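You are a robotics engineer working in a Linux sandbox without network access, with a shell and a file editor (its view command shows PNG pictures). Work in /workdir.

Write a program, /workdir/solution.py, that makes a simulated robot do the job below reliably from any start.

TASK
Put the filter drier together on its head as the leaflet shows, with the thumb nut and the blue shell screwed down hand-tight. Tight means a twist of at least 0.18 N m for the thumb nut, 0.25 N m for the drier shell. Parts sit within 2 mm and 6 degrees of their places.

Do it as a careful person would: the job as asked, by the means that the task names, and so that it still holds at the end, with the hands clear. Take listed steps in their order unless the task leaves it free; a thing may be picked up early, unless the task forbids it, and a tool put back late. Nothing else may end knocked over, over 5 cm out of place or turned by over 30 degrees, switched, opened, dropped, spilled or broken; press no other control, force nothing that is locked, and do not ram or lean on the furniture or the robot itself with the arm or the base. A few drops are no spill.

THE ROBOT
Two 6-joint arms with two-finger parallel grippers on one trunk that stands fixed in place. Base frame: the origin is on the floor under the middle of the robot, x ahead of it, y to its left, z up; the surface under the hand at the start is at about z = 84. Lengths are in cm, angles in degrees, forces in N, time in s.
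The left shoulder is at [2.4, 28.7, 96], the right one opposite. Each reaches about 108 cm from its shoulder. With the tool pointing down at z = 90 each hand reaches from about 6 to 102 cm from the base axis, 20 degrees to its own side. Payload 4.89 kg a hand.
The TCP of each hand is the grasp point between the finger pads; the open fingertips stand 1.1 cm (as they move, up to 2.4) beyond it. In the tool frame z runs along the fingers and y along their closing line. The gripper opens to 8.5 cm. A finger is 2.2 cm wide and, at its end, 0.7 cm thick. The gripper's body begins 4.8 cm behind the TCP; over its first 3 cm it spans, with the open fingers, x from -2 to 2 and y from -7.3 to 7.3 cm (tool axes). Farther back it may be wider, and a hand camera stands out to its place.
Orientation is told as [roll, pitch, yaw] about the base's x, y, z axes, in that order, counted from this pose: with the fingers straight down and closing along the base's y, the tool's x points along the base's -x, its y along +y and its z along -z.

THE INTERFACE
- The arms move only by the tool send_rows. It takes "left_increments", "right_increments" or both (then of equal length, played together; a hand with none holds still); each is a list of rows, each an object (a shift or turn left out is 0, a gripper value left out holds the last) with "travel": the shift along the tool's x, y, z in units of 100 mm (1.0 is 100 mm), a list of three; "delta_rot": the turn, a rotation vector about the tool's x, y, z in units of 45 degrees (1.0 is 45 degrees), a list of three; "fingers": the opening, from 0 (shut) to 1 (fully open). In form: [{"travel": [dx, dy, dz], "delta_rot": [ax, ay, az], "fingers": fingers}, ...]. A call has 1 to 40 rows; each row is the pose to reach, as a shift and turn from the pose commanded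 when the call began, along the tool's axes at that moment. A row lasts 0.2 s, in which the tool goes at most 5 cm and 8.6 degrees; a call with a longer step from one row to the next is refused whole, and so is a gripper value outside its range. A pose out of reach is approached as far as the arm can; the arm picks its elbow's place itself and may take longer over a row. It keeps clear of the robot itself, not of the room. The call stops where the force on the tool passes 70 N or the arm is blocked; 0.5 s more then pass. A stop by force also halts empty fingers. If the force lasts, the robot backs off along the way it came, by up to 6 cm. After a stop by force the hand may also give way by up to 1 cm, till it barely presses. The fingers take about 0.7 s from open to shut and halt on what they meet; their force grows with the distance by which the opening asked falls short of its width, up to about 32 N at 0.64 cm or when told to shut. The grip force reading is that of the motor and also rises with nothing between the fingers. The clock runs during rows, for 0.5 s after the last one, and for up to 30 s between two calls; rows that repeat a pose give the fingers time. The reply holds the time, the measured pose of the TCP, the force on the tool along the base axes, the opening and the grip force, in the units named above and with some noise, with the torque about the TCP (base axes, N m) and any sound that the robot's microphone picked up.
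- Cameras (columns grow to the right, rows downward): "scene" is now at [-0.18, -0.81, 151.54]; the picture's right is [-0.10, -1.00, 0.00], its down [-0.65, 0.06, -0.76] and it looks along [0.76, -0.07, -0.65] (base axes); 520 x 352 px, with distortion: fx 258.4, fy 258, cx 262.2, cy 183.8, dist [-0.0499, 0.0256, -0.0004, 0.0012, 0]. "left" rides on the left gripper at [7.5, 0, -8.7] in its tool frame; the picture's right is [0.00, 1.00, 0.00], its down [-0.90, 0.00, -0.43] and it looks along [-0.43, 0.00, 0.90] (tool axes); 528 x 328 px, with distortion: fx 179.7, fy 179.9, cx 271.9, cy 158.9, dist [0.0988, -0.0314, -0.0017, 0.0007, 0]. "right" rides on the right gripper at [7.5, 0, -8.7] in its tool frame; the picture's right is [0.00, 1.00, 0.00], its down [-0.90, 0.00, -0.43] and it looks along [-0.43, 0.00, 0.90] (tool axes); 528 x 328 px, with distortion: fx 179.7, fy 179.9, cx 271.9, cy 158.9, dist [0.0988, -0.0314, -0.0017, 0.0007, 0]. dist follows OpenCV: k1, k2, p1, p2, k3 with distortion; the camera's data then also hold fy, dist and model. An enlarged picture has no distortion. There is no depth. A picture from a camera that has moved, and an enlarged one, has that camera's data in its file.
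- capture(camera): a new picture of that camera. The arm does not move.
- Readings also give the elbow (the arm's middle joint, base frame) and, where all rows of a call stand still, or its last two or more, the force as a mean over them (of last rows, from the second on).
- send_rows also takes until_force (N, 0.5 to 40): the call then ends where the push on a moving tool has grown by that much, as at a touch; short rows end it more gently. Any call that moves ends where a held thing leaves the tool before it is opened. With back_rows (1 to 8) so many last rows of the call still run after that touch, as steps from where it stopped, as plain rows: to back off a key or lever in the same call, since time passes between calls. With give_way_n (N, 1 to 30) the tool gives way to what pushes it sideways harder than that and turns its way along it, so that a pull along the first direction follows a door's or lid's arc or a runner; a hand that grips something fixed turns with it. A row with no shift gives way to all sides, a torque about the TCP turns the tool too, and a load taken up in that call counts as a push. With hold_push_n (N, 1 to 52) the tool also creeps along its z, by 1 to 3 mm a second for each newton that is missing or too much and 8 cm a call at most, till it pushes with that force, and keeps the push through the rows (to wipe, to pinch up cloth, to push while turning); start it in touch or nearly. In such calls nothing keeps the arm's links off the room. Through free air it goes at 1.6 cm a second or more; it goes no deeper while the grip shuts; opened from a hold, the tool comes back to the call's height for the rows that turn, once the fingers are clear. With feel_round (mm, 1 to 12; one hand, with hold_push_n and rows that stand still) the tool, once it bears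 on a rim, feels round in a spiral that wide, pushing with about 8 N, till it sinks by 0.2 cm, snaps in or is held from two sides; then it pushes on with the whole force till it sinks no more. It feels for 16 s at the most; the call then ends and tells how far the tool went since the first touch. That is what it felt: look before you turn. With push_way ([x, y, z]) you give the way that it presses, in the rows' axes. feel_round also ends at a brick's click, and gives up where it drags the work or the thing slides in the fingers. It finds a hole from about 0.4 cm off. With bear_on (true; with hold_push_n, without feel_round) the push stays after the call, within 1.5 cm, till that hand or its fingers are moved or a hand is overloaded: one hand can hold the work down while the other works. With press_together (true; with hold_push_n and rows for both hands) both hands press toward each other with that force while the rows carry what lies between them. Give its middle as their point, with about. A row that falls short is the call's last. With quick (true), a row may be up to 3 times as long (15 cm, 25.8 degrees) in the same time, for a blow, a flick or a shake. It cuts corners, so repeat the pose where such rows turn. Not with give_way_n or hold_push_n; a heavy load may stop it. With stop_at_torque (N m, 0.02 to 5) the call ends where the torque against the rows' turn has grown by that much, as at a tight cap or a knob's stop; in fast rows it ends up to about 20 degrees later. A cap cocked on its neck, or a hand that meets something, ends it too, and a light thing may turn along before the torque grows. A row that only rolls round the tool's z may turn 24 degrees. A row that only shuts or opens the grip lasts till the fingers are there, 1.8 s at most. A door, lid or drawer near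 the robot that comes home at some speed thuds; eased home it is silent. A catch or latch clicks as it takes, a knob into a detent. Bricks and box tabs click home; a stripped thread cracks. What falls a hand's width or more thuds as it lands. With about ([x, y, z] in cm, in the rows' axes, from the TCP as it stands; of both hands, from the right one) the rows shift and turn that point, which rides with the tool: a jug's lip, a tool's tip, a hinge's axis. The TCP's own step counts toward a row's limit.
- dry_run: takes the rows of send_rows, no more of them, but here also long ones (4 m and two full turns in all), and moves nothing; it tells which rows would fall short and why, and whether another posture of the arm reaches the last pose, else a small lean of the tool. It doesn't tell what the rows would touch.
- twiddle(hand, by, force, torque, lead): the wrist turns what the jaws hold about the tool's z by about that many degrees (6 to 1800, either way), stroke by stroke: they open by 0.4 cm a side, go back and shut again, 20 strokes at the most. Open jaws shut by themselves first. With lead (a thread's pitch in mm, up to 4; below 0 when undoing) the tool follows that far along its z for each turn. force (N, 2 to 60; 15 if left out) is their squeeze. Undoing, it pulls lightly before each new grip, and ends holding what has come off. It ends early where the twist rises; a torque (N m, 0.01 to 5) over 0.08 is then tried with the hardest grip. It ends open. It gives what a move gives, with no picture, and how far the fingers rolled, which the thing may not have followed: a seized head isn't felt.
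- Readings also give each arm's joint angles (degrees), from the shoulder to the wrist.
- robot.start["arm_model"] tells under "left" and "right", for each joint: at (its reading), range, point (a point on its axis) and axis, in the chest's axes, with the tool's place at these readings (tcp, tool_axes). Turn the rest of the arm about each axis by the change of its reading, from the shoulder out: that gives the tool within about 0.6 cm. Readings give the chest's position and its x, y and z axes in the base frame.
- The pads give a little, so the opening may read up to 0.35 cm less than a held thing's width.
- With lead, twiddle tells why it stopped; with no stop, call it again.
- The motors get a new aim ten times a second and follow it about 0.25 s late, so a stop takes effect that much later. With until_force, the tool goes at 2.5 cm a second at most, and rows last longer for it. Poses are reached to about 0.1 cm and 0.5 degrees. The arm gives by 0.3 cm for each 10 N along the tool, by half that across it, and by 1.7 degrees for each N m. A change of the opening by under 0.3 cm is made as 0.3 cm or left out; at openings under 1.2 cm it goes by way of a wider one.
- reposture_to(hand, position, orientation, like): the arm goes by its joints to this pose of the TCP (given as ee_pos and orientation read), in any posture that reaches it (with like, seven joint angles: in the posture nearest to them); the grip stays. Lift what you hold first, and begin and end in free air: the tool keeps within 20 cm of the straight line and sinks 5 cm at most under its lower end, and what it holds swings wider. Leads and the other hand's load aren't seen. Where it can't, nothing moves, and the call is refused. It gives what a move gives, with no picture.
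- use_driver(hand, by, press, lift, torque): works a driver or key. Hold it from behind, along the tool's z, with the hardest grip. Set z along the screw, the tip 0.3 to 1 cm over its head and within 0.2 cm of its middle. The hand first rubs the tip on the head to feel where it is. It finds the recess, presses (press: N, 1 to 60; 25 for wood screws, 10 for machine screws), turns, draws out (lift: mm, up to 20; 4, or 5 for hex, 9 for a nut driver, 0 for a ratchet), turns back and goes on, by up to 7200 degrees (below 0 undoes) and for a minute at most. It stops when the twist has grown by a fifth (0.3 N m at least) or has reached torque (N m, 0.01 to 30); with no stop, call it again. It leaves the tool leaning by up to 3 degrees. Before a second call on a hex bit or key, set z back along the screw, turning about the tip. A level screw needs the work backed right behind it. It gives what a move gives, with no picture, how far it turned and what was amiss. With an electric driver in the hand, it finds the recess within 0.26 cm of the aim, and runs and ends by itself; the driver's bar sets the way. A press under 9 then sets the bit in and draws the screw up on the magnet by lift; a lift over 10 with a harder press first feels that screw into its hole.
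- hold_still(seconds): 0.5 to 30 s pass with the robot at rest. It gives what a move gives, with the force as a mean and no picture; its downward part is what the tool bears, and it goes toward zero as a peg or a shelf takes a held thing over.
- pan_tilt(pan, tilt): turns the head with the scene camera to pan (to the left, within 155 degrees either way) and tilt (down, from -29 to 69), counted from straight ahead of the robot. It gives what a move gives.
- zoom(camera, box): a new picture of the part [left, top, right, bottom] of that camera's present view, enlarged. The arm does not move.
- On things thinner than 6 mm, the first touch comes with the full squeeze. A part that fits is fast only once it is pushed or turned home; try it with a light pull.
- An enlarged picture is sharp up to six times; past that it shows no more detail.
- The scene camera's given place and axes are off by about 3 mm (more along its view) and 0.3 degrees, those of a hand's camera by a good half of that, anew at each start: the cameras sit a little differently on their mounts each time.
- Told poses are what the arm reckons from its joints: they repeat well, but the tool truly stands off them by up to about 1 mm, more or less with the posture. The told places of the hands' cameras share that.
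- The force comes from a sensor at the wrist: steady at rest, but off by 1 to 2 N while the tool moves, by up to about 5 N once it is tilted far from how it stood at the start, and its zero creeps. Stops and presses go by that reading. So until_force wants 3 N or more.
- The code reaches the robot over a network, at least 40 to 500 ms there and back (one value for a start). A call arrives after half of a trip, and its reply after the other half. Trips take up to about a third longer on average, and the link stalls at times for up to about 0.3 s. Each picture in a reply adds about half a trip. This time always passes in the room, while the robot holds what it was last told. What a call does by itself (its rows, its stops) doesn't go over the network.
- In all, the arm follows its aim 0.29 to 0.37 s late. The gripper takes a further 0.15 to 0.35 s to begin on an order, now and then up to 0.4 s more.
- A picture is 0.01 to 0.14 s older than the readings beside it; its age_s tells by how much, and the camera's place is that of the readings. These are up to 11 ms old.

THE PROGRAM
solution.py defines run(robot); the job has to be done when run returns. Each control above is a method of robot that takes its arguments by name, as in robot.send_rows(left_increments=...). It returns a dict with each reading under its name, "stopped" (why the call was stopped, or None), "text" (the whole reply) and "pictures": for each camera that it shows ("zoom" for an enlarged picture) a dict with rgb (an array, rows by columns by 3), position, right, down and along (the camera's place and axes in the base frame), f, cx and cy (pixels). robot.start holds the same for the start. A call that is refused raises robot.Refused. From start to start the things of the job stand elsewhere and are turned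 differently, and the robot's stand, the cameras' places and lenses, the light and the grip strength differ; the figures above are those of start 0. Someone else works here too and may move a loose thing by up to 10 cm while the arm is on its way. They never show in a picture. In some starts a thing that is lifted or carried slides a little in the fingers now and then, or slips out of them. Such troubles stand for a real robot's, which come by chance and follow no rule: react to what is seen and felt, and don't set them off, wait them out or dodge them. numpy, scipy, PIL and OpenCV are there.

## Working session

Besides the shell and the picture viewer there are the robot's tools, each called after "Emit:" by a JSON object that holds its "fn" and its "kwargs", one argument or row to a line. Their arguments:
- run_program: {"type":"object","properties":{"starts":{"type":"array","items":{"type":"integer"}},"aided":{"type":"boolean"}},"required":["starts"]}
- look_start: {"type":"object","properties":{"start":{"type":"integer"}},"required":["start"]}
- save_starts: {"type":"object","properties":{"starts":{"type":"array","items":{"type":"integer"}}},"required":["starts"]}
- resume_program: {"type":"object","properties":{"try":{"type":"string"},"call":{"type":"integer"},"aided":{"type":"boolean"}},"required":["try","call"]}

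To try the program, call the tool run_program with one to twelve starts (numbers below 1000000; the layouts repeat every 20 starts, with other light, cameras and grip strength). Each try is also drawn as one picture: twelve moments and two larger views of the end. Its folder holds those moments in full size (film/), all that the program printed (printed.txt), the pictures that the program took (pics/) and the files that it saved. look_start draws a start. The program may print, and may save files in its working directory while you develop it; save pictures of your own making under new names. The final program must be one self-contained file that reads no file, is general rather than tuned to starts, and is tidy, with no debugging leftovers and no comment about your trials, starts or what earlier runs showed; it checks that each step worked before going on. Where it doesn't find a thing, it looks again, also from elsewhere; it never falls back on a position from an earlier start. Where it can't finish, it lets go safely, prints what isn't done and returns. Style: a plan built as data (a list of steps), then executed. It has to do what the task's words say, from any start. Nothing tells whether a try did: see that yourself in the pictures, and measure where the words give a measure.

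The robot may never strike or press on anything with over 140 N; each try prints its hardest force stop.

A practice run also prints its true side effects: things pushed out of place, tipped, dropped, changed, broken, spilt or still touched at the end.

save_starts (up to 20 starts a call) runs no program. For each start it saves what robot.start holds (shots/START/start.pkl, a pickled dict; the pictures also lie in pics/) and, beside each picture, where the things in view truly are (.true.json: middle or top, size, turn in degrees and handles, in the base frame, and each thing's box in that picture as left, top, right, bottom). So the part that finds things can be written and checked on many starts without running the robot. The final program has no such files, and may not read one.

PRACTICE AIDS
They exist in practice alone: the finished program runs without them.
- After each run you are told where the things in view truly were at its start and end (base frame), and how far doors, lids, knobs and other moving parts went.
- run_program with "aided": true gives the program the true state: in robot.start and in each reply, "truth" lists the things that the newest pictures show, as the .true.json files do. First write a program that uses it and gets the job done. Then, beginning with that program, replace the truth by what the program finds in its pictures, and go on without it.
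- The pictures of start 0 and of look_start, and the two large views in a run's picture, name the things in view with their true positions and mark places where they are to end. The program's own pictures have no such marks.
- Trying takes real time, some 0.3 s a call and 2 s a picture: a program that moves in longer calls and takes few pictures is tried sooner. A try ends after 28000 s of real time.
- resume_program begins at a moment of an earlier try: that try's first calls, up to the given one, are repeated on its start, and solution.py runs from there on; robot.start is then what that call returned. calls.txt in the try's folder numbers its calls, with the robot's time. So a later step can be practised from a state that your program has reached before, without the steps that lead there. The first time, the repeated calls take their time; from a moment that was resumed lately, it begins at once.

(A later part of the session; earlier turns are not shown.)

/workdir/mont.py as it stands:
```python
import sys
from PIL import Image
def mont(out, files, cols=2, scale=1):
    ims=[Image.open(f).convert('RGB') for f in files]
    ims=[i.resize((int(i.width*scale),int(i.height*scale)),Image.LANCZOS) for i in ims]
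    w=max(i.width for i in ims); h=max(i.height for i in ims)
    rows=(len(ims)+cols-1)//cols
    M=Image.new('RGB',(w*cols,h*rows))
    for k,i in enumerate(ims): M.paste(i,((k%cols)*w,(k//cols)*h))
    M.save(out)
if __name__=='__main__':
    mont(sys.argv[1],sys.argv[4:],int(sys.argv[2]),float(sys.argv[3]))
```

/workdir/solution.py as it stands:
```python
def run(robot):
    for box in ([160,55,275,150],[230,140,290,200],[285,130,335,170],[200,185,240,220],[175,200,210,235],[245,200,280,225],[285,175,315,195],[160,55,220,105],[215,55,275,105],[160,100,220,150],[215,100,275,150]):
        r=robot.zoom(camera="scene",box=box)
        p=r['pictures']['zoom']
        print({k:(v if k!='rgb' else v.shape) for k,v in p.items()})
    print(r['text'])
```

View /workdir/v/c.png

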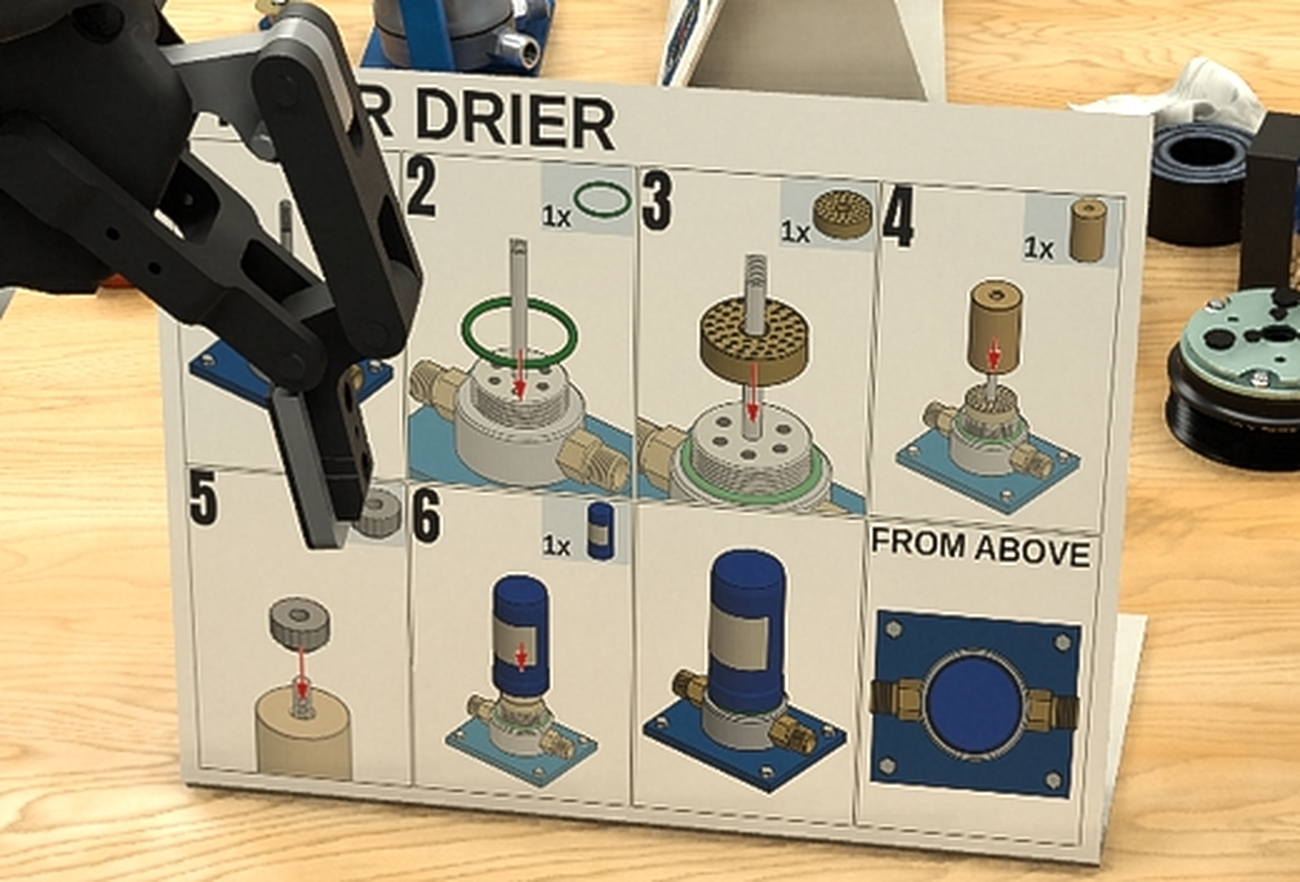

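View /workdir/v/b.png

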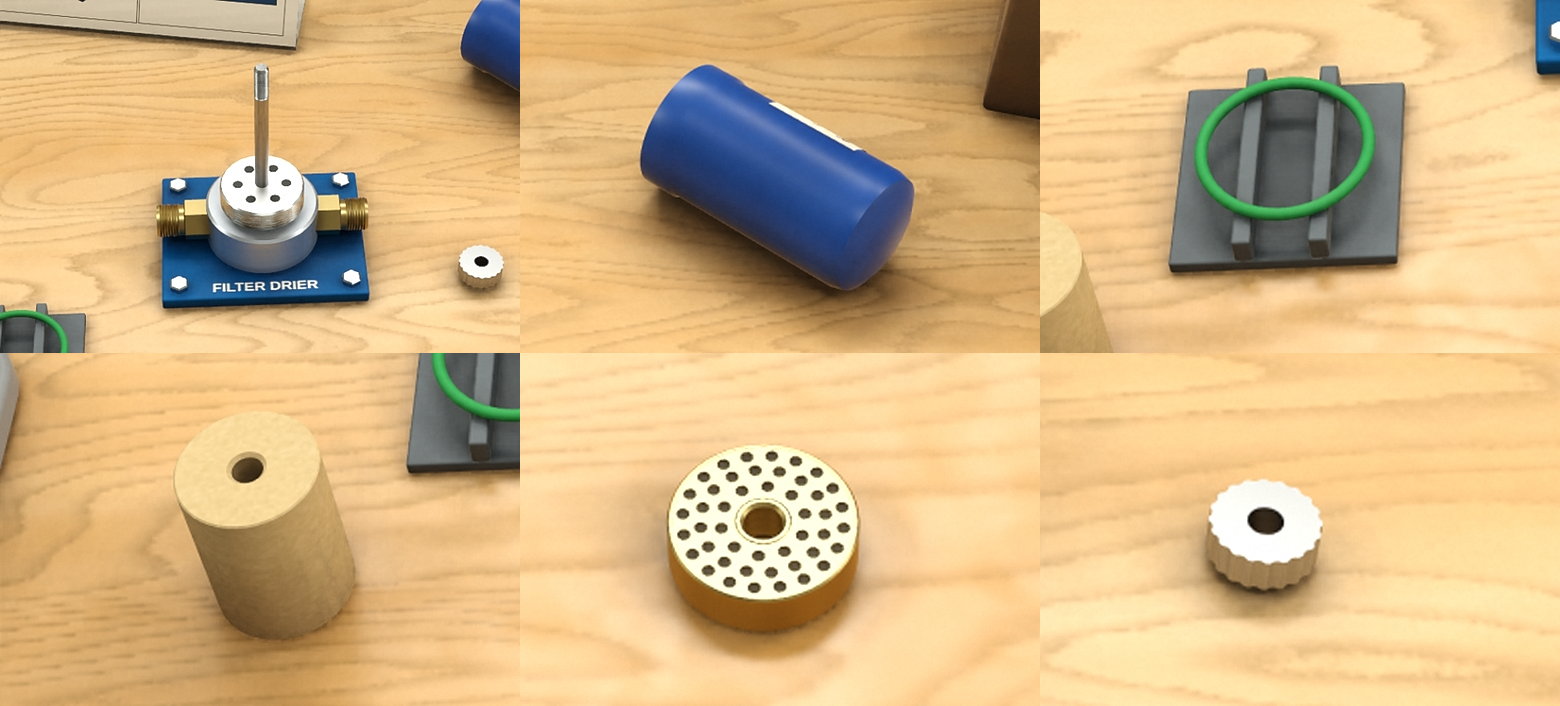

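```bash
cd /workdir; python3 - <<'E'
import pickle
from PIL import Image
import numpy as np
for g in range(2):
    M=Image.new('RGB',(520*4,352*3))
    for k in range(10):
        s=g*10+k
        d=pickle.load(open(f'shots/{s}/start.pkl','rb'))
        M.paste(Image.fromarray(d['pictures']['scene']['rgb']),((k%4)*520,(k//4)*352))
        p=d['pictures']
        print(s,d['left_ee_pos'],d['right_ee_pos'],d['text'].split('\n')[-1],p['scene']['position'],p['scene']['f'],p['left']['f'],p['right']['f'],p['left']['rgb'].shape,d['chest position'])
    M.save(f'v/all{g}.png')
E
```

```text
0 [43.92, 17.89, 122.31] [55.17, -28.54, 118.03] head pan, tilt: [-5.5, 40.7] [ -0.18  -0.81 151.54] 258.4 179.7 179.7 (328, 528, 3) [0.01, -0.0, 95.98]
1 [44.03, 17.61, 123.79] [54.03, -25.05, 119.12] head pan, tilt: [-2.7, 48.2] [ -0.74  -0.37 150.46] 255.7 179.7 179.7 (328, 528, 3) [-0.02, -0.01, 96.0]
2 [56.59, 24.02, 117.49] [52.53, -19.6, 118.02] head pan, tilt: [-6.2, 52.3] [ -1.16  -0.81 149.91] 209.8 179.7 179.7 (328, 528, 3) [0.01, 0.01, 95.98]
3 [43.57, 18.74, 122.7] [36.98, -11.82, 125.04] head pan, tilt: [1.3, 42.1] [ -0.25   0.19 151.33] 272.5 179.7 179.7 (328, 528, 3) [-0.01, -0.01, 96.01]
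4 [51.49, 22.18, 120.21] [52.51, -19.65, 117.45] head pan, tilt: [4.2, 50.0] [ -0.91   0.56 150.21] 285.7 179.7 179.7 (328, 528, 3) [-0.0, -0.0, 96.0]
5 [51.57, 35.85, 122.73] [52.63, -19.37, 120.31] head pan, tilt: [-2.6, 47.8] [ -0.72  -0.35 150.51] 213.5 179.7 179.7 (328, 528, 3) [0.02, -0.01, 95.99]
6 [46.11, 11.05, 121.0] [60.83, -33.84, 115.98] head pan, tilt: [-13.9, 45.6] [ -0.75  -1.94 150.83] 285.6 179.7 179.7 (328, 528, 3) [0.02, 0.0, 96.0]
7 [46.27, 31.59, 116.86] [38.08, -7.34, 124.42] head pan, tilt: [-1.7, 44.1] [ -0.4   -0.24 151.04] 226.0 179.7 179.7 (328, 528, 3) [-0.02, 0.01, 96.0]
8 [50.26, 24.83, 119.55] [44.62, -16.1, 121.94] head pan, tilt: [6.5, 40.6] [ -0.2    0.97 151.54] 216.5 179.7 179.7 (328, 528, 3) [-0.01, 0.03, 96.0]
9 [40.4, 24.77, 126.8] [44.67, -15.99, 122.9] head pan, tilt: [9.9, 56.4] [ -1.64   1.21 149.39] 277.9 179.7 179.7 (328, 528, 3) [-0.0, 0.01, 95.98]
10 [45.56, 32.69, 124.65] [38.68, -2.94, 124.77] head pan, tilt: [18.3, 49.4] [ -1.23   2.43 150.3 ] 225.8 179.7 179.7 (328, 528, 3) [-0.01, -0.01, 96.0]
11 [36.35, 13.61, 126.63] [49.81, -25.78, 122.79] head pan, tilt: [5.2, 37.3] [3.0000e-02 7.8000e-01 1.5204e+02] 271.3 179.7 179.7 (328, 528, 3) [0.0, -0.01, 96.0]
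12 [52.47, 19.7, 118.68] [52.07, -20.73, 115.87] head pan, tilt: [-6.6, 32.4] [  0.27  -1.02 152.79] 216.4 179.7 179.7 (328, 528, 3) [-0.0, 0.01, 96.0]
13 [55.88, 38.99, 120.4] [36.29, -13.65, 126.48] head pan, tilt: [8.9, 45.7] [ -0.62   1.25 150.8 ] 246.5 179.7 179.7 (328, 528, 3) [0.02, -0.02, 96.02]
14 [48.23, 28.54, 122.12] [38.01, -7.93, 126.56] head pan, tilt: [4.9, 41.7] [ -0.25   0.71 151.37] 283.5 179.7 179.7 (328, 528, 3) [-0.01, 0.0, 95.99]
15 [43.67, 18.51, 122.89] [49.66, -25.93, 117.44] head pan, tilt: [-0.8, 42.9] [-3.100e-01 -1.100e-01  1.512e+02] 219.1 179.7 179.7 (328, 528, 3) [-0.0, 0.0, 95.99]
16 [52.3, 32.51, 123.74] [52.29, -20.14, 119.38] head pan, tilt: [-11.2, 38.8] [ -0.19  -1.67 151.8 ] 287.2 179.7 179.7 (328, 528, 3) [-0.0, 0.0, 96.01]
17 [53.1, 18.04, 119.16] [51.13, -22.96, 118.38] head pan, tilt: [2.6, 32.5] [  0.32   0.41 152.77] 232.4 179.7 179.7 (328, 528, 3) [-0.02, -0.01, 96.01]
18 [46.37, 31.57, 126.45] [38.48, -5.19, 126.3] head pan, tilt: [-1.1, 45.6] [ -0.52  -0.16 150.82] 234.4 179.7 179.7 (328, 528, 3) [0.02, 0.01, 95.99]
19 [38.18, 6.87, 121.62] [51.48, -30.39, 122.04] head pan, tilt: [-4.6, 44.2] [ -0.42  -0.65 151.02] 251.6 179.7 179.7 (328, 528, 3) [0.02, -0.03, 96.0]
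```

View /workdir/v/all0.png

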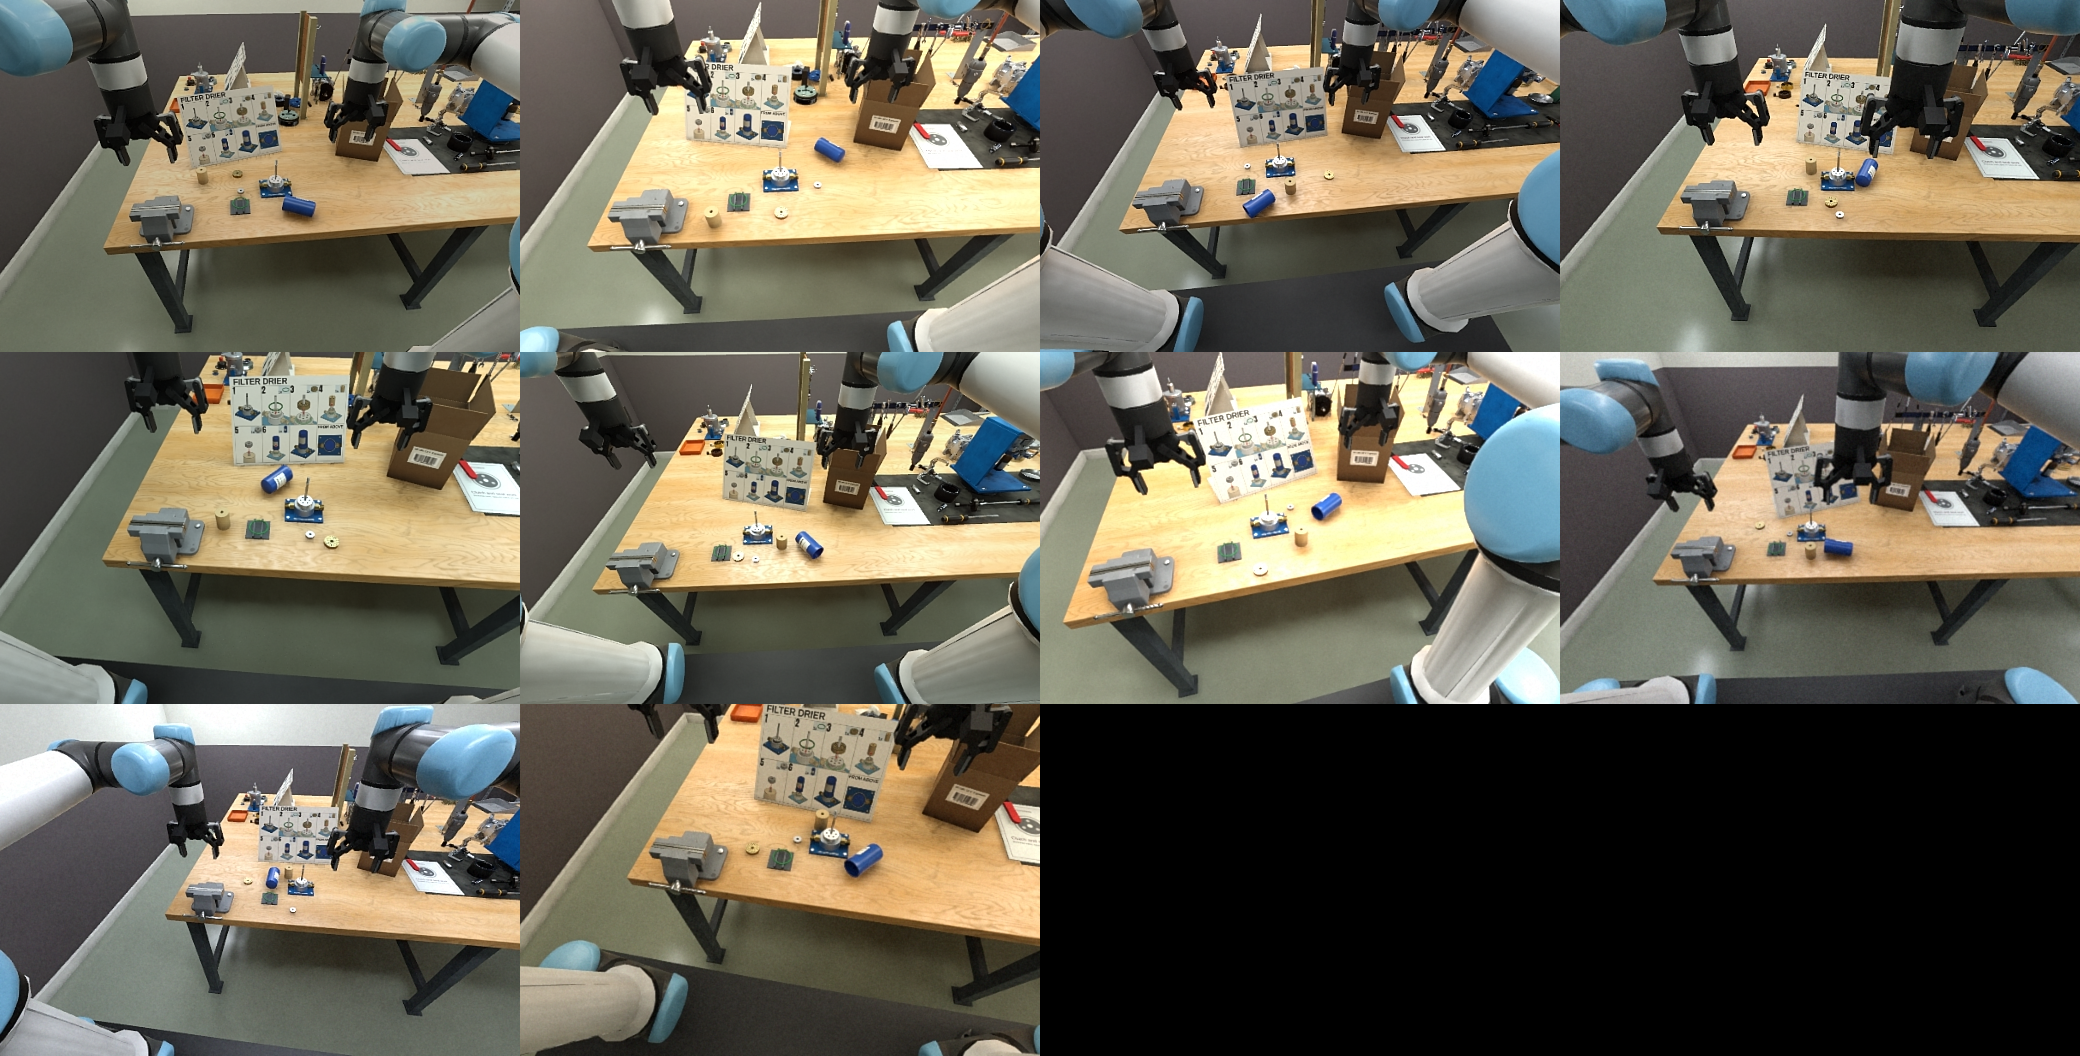

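View /workdir/v/all1.png

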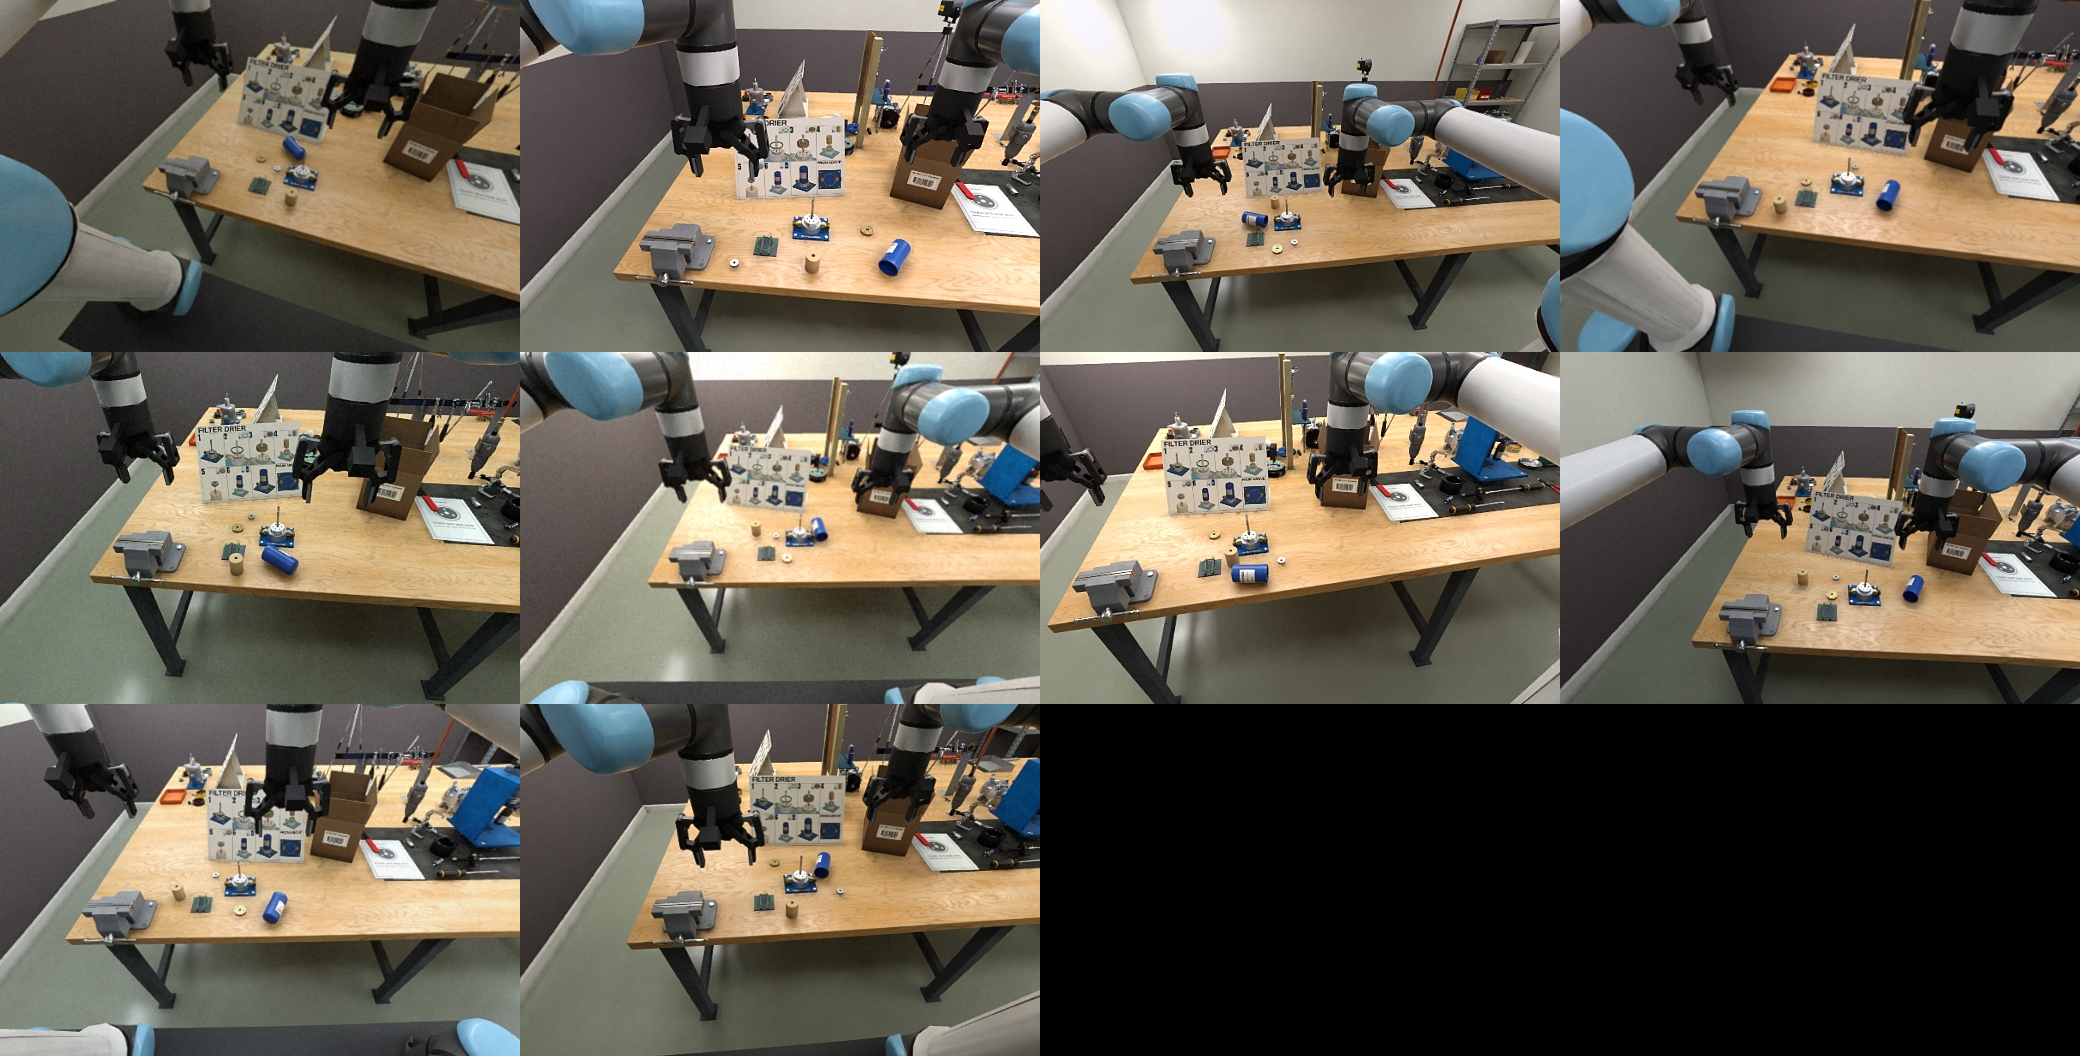

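```bash
cd /workdir
cat > lib0.py <<'E'
import numpy as np, json, pickle
from scipy.spatial.transform import Rotation as Rot
R0=np.diag([-1.,1.,-1.])
def ori(rpy): return Rot.from_euler('xyz',rpy,degrees=True).as_matrix()@R0
def tool(yaw,tilt=0.):
    return Rot.from_euler('z',yaw,degrees=True).as_matrix()@Rot.from_euler('y',tilt,degrees=True).as_matrix()@R0
class Arm:
    def __init__(s,robot,side):
        s.r=robot; s.side=side; s.take(robot.start)
    def take(s,rep):
        s.rep=rep
        s.p=np.array(rep[s.side+'_ee_pos'],float); s.R=ori(rep[s.side+'_orientation'])
        s.f=np.array(rep[s.side+'_wrist_force']); s.open=rep[s.side+'_opening']; s.q=rep[s.side+'_joint angles']
        return rep
    def rows(s,p,R,step=3.,astep=7.,fingers=None,hold=0):
        d=s.R.T@(np.array(p)-s.p); w=Rot.from_matrix(s.R.T@R).as_rotvec(degrees=True)
        n=int(max(1,np.ceil(np.linalg.norm(d)/step),np.ceil(np.linalg.norm(w)/astep)))
        rows=[dict(travel=list(d*k/n/10),delta_rot=list(w*k/n/45)) for k in list(range(1,n+1))+[n]*hold]
        if fingers is not None:
            for r in rows: r['fingers']=fingers/8.5
        return rows
    def go(s,p,R=None,step=3.,astep=7.,fingers=None,hold=0,**kw):
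        R=s.R if R is None else R
        return s.take(s.r.send_rows(**{s.side+'_increments':s.rows(p,R,step,astep,fingers,hold)},**kw))
    def grip(s,w):
        return s.take(s.r.send_rows(**{s.side+'_increments':[dict(fingers=w/8.5)]}))
    def show(s,tag=''):
        r=s.rep;k=s.side
        print(tag,'t',r['time'],'p',r[k+'_ee_pos'],'o',r[k+'_orientation'],'F',r[k+'_wrist_force'],'M',r[k+'_moment'],'open',r[k+'_opening'],r[k+'_grip_force'],'stop',r['stopped'])
def proj(c,P):
    d=np.asarray(P,float)-c['position']
    z=d@np.array(c['along']);x=d@np.array(c['right'])/z;y=d@np.array(c['down'])/z
    if c.get('dist') is not None:
        k1,k2,p1,p2,k3=c['dist'];r2=x*x+y*y;g=1+k1*r2+k2*r2*r2+k3*r2**3
        x,y=x*g+2*p1*x*y+p2*(r2+2*x*x),y*g+p1*(r2+2*y*y)+2*p2*x*y
    return np.stack([c['cx']+c['f']*x,c['cy']+c.get('fy',c['f'])*y],-1)
def ray(c,uv):
    uv=np.asarray(uv,float)
    x=(uv[...,0]-c['cx'])/c['f'];y=(uv[...,1]-c['cy'])/c.get('fy',c['f'])
    return x[...,None]*np.array(c['right'])+y[...,None]*np.array(c['down'])+np.array(c['along'])
def onz(c,uv,z):
    d=ray(c,uv);return np.array(c['position'])+d*((z-c['position'][2])/d[...,2])[...,None]
def zoom_at(robot,name,c,P,half):
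    u,v=proj(c,P);h,w=c['rgb'].shape[:2]
    px=half*c['f']/((np.array(P)-c['position'])@c['along'])
    box=[max(0,u-px*w/h),max(0,v-px),min(w,u+px*w/h),min(h,v+px)]
    return robot.zoom(camera=name,box=[int(b) for b in box])['pictures']['zoom']
E
python3 - <<'E'
from lib0 import *
c=json.load(open('runs/003_start1/pics/002_zoom.json'))
print(c)
for uv in ([163,303],[369,296],[164,180],[356,173]): print(onz(c,uv,84.9))
for z in (88,89,90): print(onz(c,[262,184],z))
for z in (97,98,99): print(onz(c,[261,67],z))
E
```

```text
{'position': [-0.74, -0.37, 150.46], 'right': [-0.0471, -0.9989, 0.0], 'down': [-0.7443, 0.0351, -0.667], 'along': [0.6662, -0.0314, -0.7451], 'f': 1499.3, 'cx': 273.1, 'cy': 257.5, 'age_s': 0.028}
[54.68880752  3.31502714 84.9       ]
[54.65754137 -8.48871209 84.9       ]
[64.58737815  3.27165827 84.9       ]
[64.6380165  -8.58087838 84.9       ]
[60.89889407 -2.62548014 88.        ]
[59.91204018 -2.58936934 89.        ]
[58.92518629 -2.55325855 90.        ]
[60.88036546 -2.62045792 97.        ]
[59.72772113 -2.57836181 98.        ]
[58.57507681 -2.53626571 99.        ]
```

```bash
cd /workdir; cat lib0.py > solution.py; cat >> solution.py <<'E'
def run(robot):
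    L=Arm(robot,'left');Rr=Arm(robot,'right')
    H=np.array([59.65,-2.6,0])
    Rr.go([50,-45,125]);Rr.show()
    def shot(tag,pts):
        c=robot.capture(camera='left')['pictures']['left']
        for P,h in pts: zoom_at(robot,'left',c,P,h)
    # oblique views of the head
    L.go([50,10,115],tool(0,0),hold=1);L.show()
    print(L.rep['text']); print(L.rep['pictures'].keys())
    L.go([48,-2.6,104],tool(0,-25),hold=1);L.show()
    shot('a',[(H+[0,0,91],9),(H+[0,0,88],3.5),(H+[0,0,96.5],2.5)])
    L.go([59.65,-2.6,104],tool(0,0),hold=1);L.show()
    shot('a',[(H+[0,0,89],6),(H+[0,0,98],1.5)])
    L.go([59.65+7.5,-2.6,104],tool(0,0),hold=1);L.show()
    shot('a',[(H+[0,0,89],4),(H+[0,0,98],1.5)])
    L.go([59.65,-2.6+8,106],tool(90,45),hold=1);L.show()
    robot.zoom(camera='scene',box=[100,20,380,210])
    L.go([51+7.5,11,100],tool(0,0),hold=1);L.show()
    shot('a',[([51,11,85.7],4.5)])
    L.go([59.65,12,104],tool(0,0),hold=1);L.show()
    for w in (8.5,5.8,4.3,2.6,0):
        L.grip(w);L.show()
        c=robot.capture(camera='scene')['pictures']['scene']
        zoom_at(robot,'scene',c,L.p+[0,0,3],8)
        robot.capture(camera='left')
    L.go(L.p,tool(90,0),hold=1);L.show()
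    c=robot.capture(camera='scene')['pictures']['scene']
    zoom_at(robot,'scene',c,L.p+[0,0,7],14)
E
```

```text
(no output)
```

Emit:
{"fn": "run_program", "kwargs": {
  "starts": [1],
  "aided": true
}}

```text
start 1: the program ran to its end; ended at 54 s after 44 calls; force stops 0; side effects: none; picture: runs/004_start1/film.png
truly, at the start (base frame, cm): sealing ring middle [51.0, 11.0, 85.7], turned -90.0 degrees; strainer middle [45.8, -2.7, 84.6], turned -153.0 degrees; desiccant core middle [43.5, 17.9, 87.0], turned -75.0 degrees; thumb nut middle [56.7, -15.7, 84.7], turned 154.0 degrees; drier shell middle [72.3, -22.5, 86.9], turned -137.0 degrees; left carton flap middle [76.3, -42.5, 108.1], turned to 100.0 degrees (shut 0.0, open 190.0); vice jaw middle [41.0, 36.0, 91.0], slid to 0.0 (shut 0.0, open 8.0); vice screw bar middle [33.5, 36.0, 88.6], turned to 0.0 degrees (shut 0.0, open 200.0); back carton flap middle [93.1, -37.3, 108.1], turned to 104.0 degrees (shut 0.0, open 190.0)
truly, at the end (base frame, cm): sealing ring middle [51.0, 11.0, 85.7], turned -90.0 degrees; strainer middle [45.8, -2.7, 84.6], turned -153.0 degrees; desiccant core middle [43.5, 17.9, 87.0], turned -75.0 degrees; thumb nut middle [56.7, -15.7, 84.7], turned 154.0 degrees; drier shell middle [72.3, -22.5, 86.9], turned -137.0 degrees; left carton flap middle [76.3, -42.5, 108.1], turned to 100.0 degrees (shut 0.0, open 190.0); leaflet middle [90.6, 12.9, 97.3], turned -101.0 degrees; vice jaw middle [41.0, 36.0, 91.0], slid to 0.0 (shut 0.0, open 8.0); vice screw bar middle [33.5, 36.0, 88.6], turned to 0.0 degrees (shut 0.0, open 200.0); front carton flap middle [86.1, -56.8, 108.3], turned to 98.0 degrees (shut 0.0, open 190.0)
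truly, parts that move: left carton flap turns from 0 (shut) to 190 (open) degrees: 100 at the start, 100 to 100 on the way, 100 at the end; vice jaw slides from 0 (shut) to 80 (open) mm: 0 at the start, 0 to 0 on the way, 0 at the end; vice screw bar turns from 0 (shut) to 200 (open) degrees: 0 at the start, 0 to 0 on the way, 0 at the end; back carton flap turns from 0 (shut) to 190 (open) degrees: 104 at the start, 104 to 104 on the way, 104 at the end; front carton flap turns from 0 (shut) to 190 (open) degrees: 98 at the start, 98 to 98 on the way, 98 at the end
 t 2.5 p [49.98, -44.97, 125.02] o [0.1, -0.1, 0.0] F [-0.2, 0.6, -0.1] M [-0.08, -0.02, -0.01] open 8.52 0.0 stop None
 t 4.8 p [50.02, 10.04, 115.02] o [0.0, 0.0, 0.0] F [-1.0, 0.2, 0.9] M [-0.03, -0.12, 0.02] open 8.52 0.1 stop None
time: 4.8
left_ee_pos: [50.02, 10.04, 115.02]
left_orientation: [0.0, 0.0, 0.0]
left_wrist_force: [-1.0, 0.2, 0.9]
left_moment: [-0.03, -0.12, 0.02]
left_opening: 8.52
left_grip_force: 0.1
left_joint angles: [21.7, 4.8, 0.0, 83.9, 88.7, 90.0, 21.7]
left_elbow: [9.01, 40.0, 138.42]
right_ee_pos: [49.98, -44.97, 125.02]
right_orientation: [0.0, 0.0, 0.0]
right_wrist_force: [-0.2, 0.6, -0.2]
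right_moment: [-0.08, -0.02, -0.01]
right_opening: 8.52
right_grip_force: 0.1
right_joint angles: [-21.6, -7.6, 0.0, 81.2, 73.6, 90.0, -21.5]
right_elbow: [1.0, -39.3, 138.1]
left joints allow a turn about the tool's z of: [190.0, -150.0]
chest position: [-0.02, -0.01, 96.0]
chest axes: [[1.0, -0.0001, 0.0], [0.0001, 1.0, 0.0], [0.0, 0.0, 1.0]]
head pan, tilt: [-2.7, 48.2]
dict_keys([])
 t 7.3 p [48.0, -2.6, 104.01] o [-0.1, -24.7, 0.2] F [0.7, 1.9, 0.8] M [-0.27, 0.12, -0.13] open 8.52 0.1 stop None
 t 12.0 p [59.63, -2.6, 104.02] o [0.0, -0.4, 0.0] F [-1.9, 0.5, 1.1] M [-0.08, -0.26, 0.0] open 8.52 0.0 stop None
 t 15.8 p [67.15, -2.66, 104.03] o [0.0, 0.0, 0.0] F [-1.2, 0.9, 0.5] M [-0.14, -0.17, 0.01] open 8.52 0.0 stop None
 t 22.0 p [59.68, 5.39, 106.0] o [0.1, 45.0, 89.8] F [1.5, 0.5, -0.1] M [-0.11, 0.02, -0.14] open 8.52 0.0 stop None
 t 27.0 p [58.47, 11.06, 100.0] o [-0.1, 0.1, 0.4] F [-1.4, 0.7, 0.4] M [-0.09, -0.2, 0.02] open 8.52 0.1 stop None
 t 29.9 p [59.68, 12.02, 104.06] o [0.3, -0.1, -0.1] F [-1.7, 0.6, 0.0] M [-0.09, -0.23, -0.02] open 8.52 0.0 stop None
 t 31.2 p [59.69, 12.01, 104.05] o [0.3, -0.1, -0.1] F [-1.9, 0.3, -0.1] M [-0.06, -0.27, 0.0] open 8.52 0.0 stop None
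 t 34.9 p [59.69, 12.01, 104.05] o [0.3, -0.1, -0.1] F [-1.8, 0.4, -0.1] M [-0.07, -0.26, -0.01] open 5.83 0.1 stop None
 t 38.6 p [59.69, 12.01, 104.05] o [0.3, -0.1, -0.1] F [-1.7, 0.4, -0.1] M [-0.07, -0.24, 0.0] open 4.32 0.1 stop None
 t 42.4 p [59.69, 12.01, 104.05] o [0.3, -0.1, -0.1] F [-2.0, 0.5, -0.2] M [-0.07, -0.28, -0.01] open 2.64 0.1 stop None
 t 46.2 p [59.69, 12.01, 104.05] o [0.3, -0.1, -0.1] F [-1.9, 0.6, -0.2] M [-0.09, -0.27, -0.01] open 0.0 22.4 stop None
 t 52.1 p [59.68, 11.96, 104.04] o [0.1, 0.1, 89.8] F [-0.5, 1.1, 0.0] M [-0.16, -0.06, 0.0] open 0.0 22.5 stop None
```

```bash
cd /workdir; ls runs/004_start1/pics/*.png | xargs -n1 basename | tr '\n' ' '; P=runs/004_start1/pics; python3 mont.py v/a.png 3 1.2 $(ls $P/*_zoom.png | head -9)
```

```text
000_left.png 000_right.png 000_scene.png 005_left.png 006_zoom.png 007_zoom.png 008_zoom.png 010_left.png 012_zoom.png 013_zoom.png 015_left.png 016_zoom.png 017_zoom.png 020_zoom.png 023_left.png 024_zoom.png 027_scene.png 028_zoom.png 029_left.png 031_scene.png 032_zoom.png 033_left.png 035_scene.png 036_zoom.png 037_left.png 039_scene.png 040_zoom.png 041_left.png 043_scene.png 044_zoom.png 045_left.png 048_scene.png 049_zoom.png 
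```

View /workdir/v/a.png

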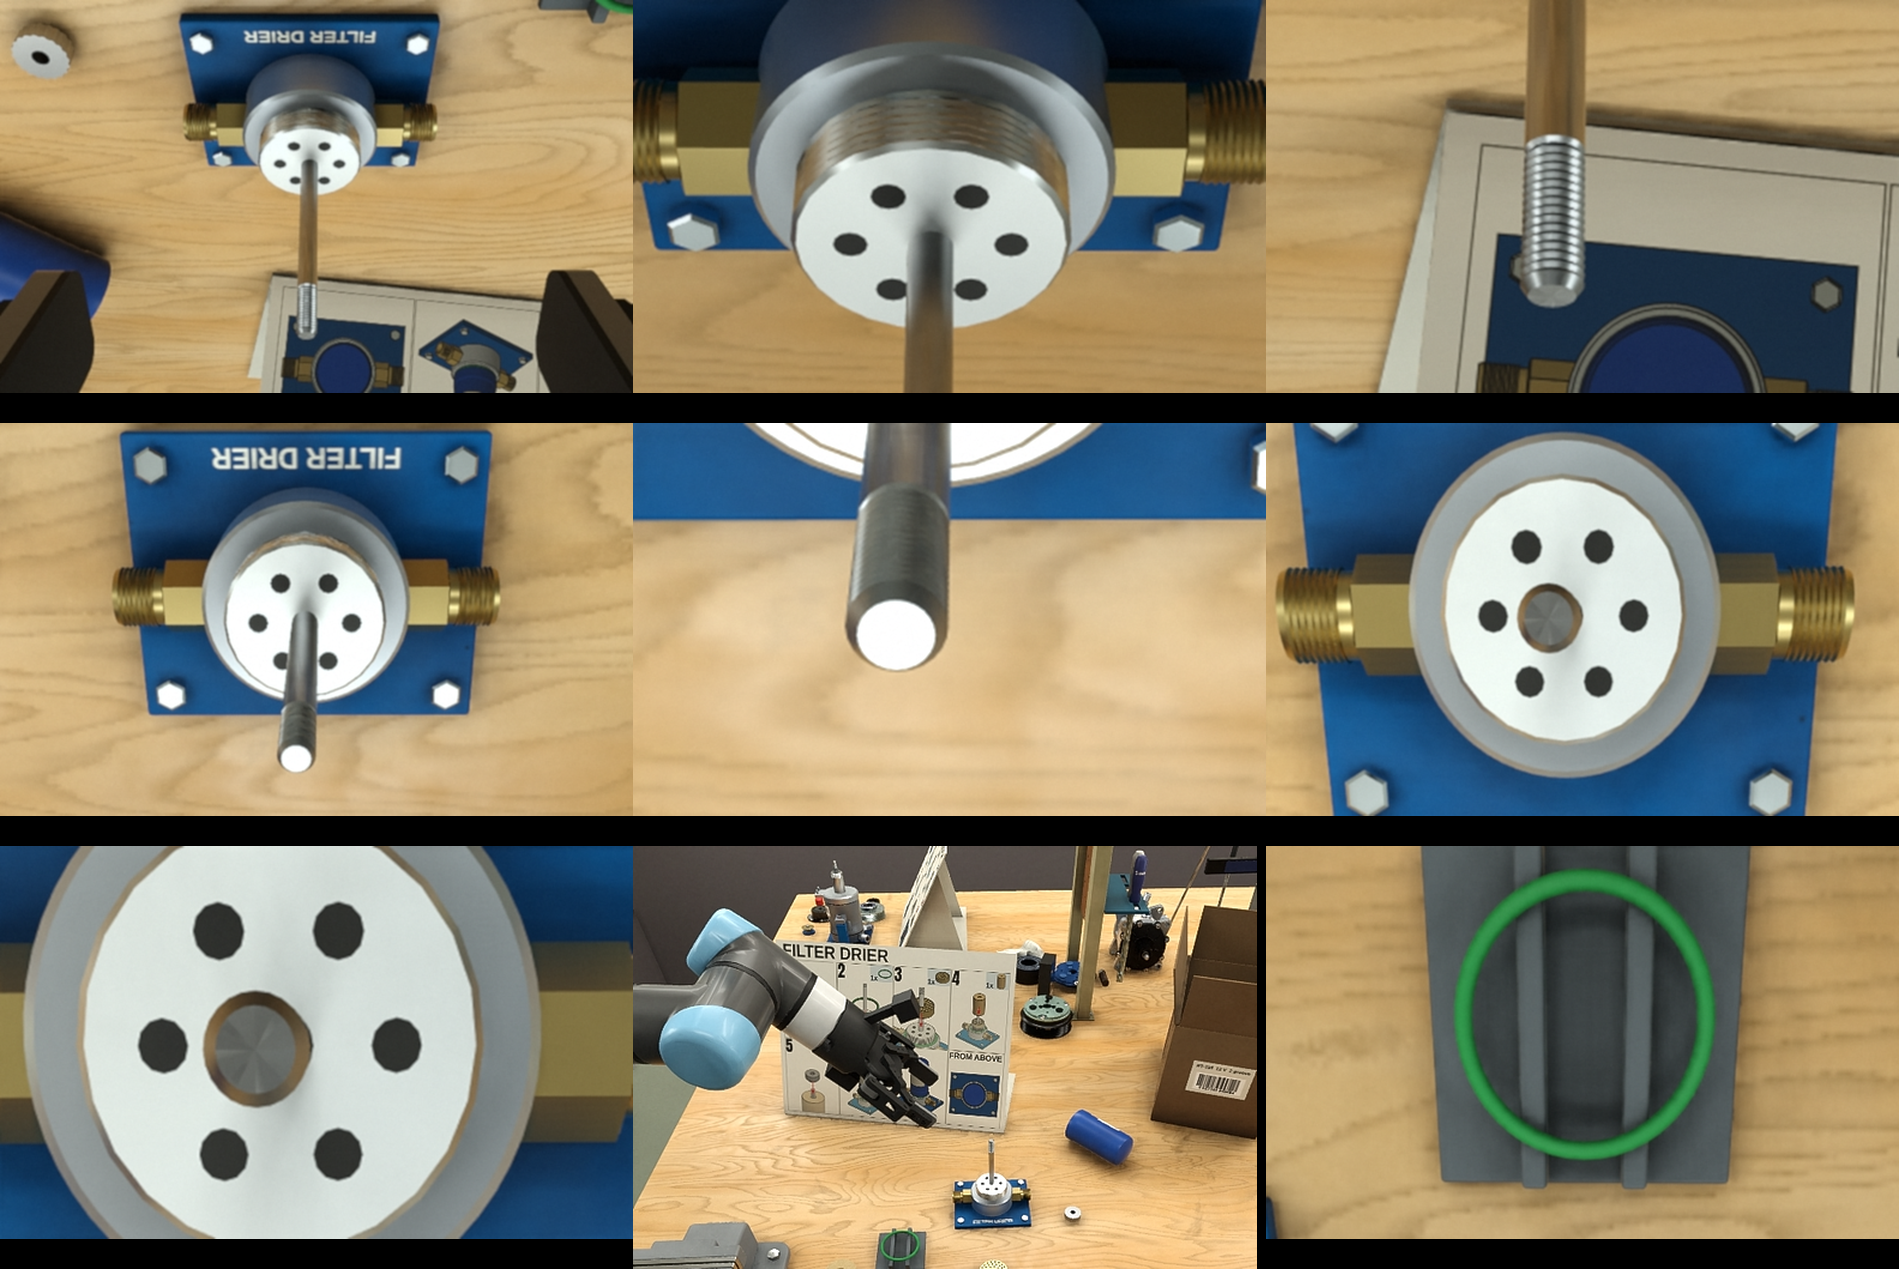

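```bash
cd /workdir; P=runs/004_start1/pics; python3 mont.py v/a.png 3 1.1 $P/028_zoom.png $P/032_zoom.png $P/036_zoom.png $P/040_zoom.png $P/044_zoom.png $P/049_zoom.png $P/029_left.png $P/037_left.png $P/045_left.png
```

```text
(no output)
```

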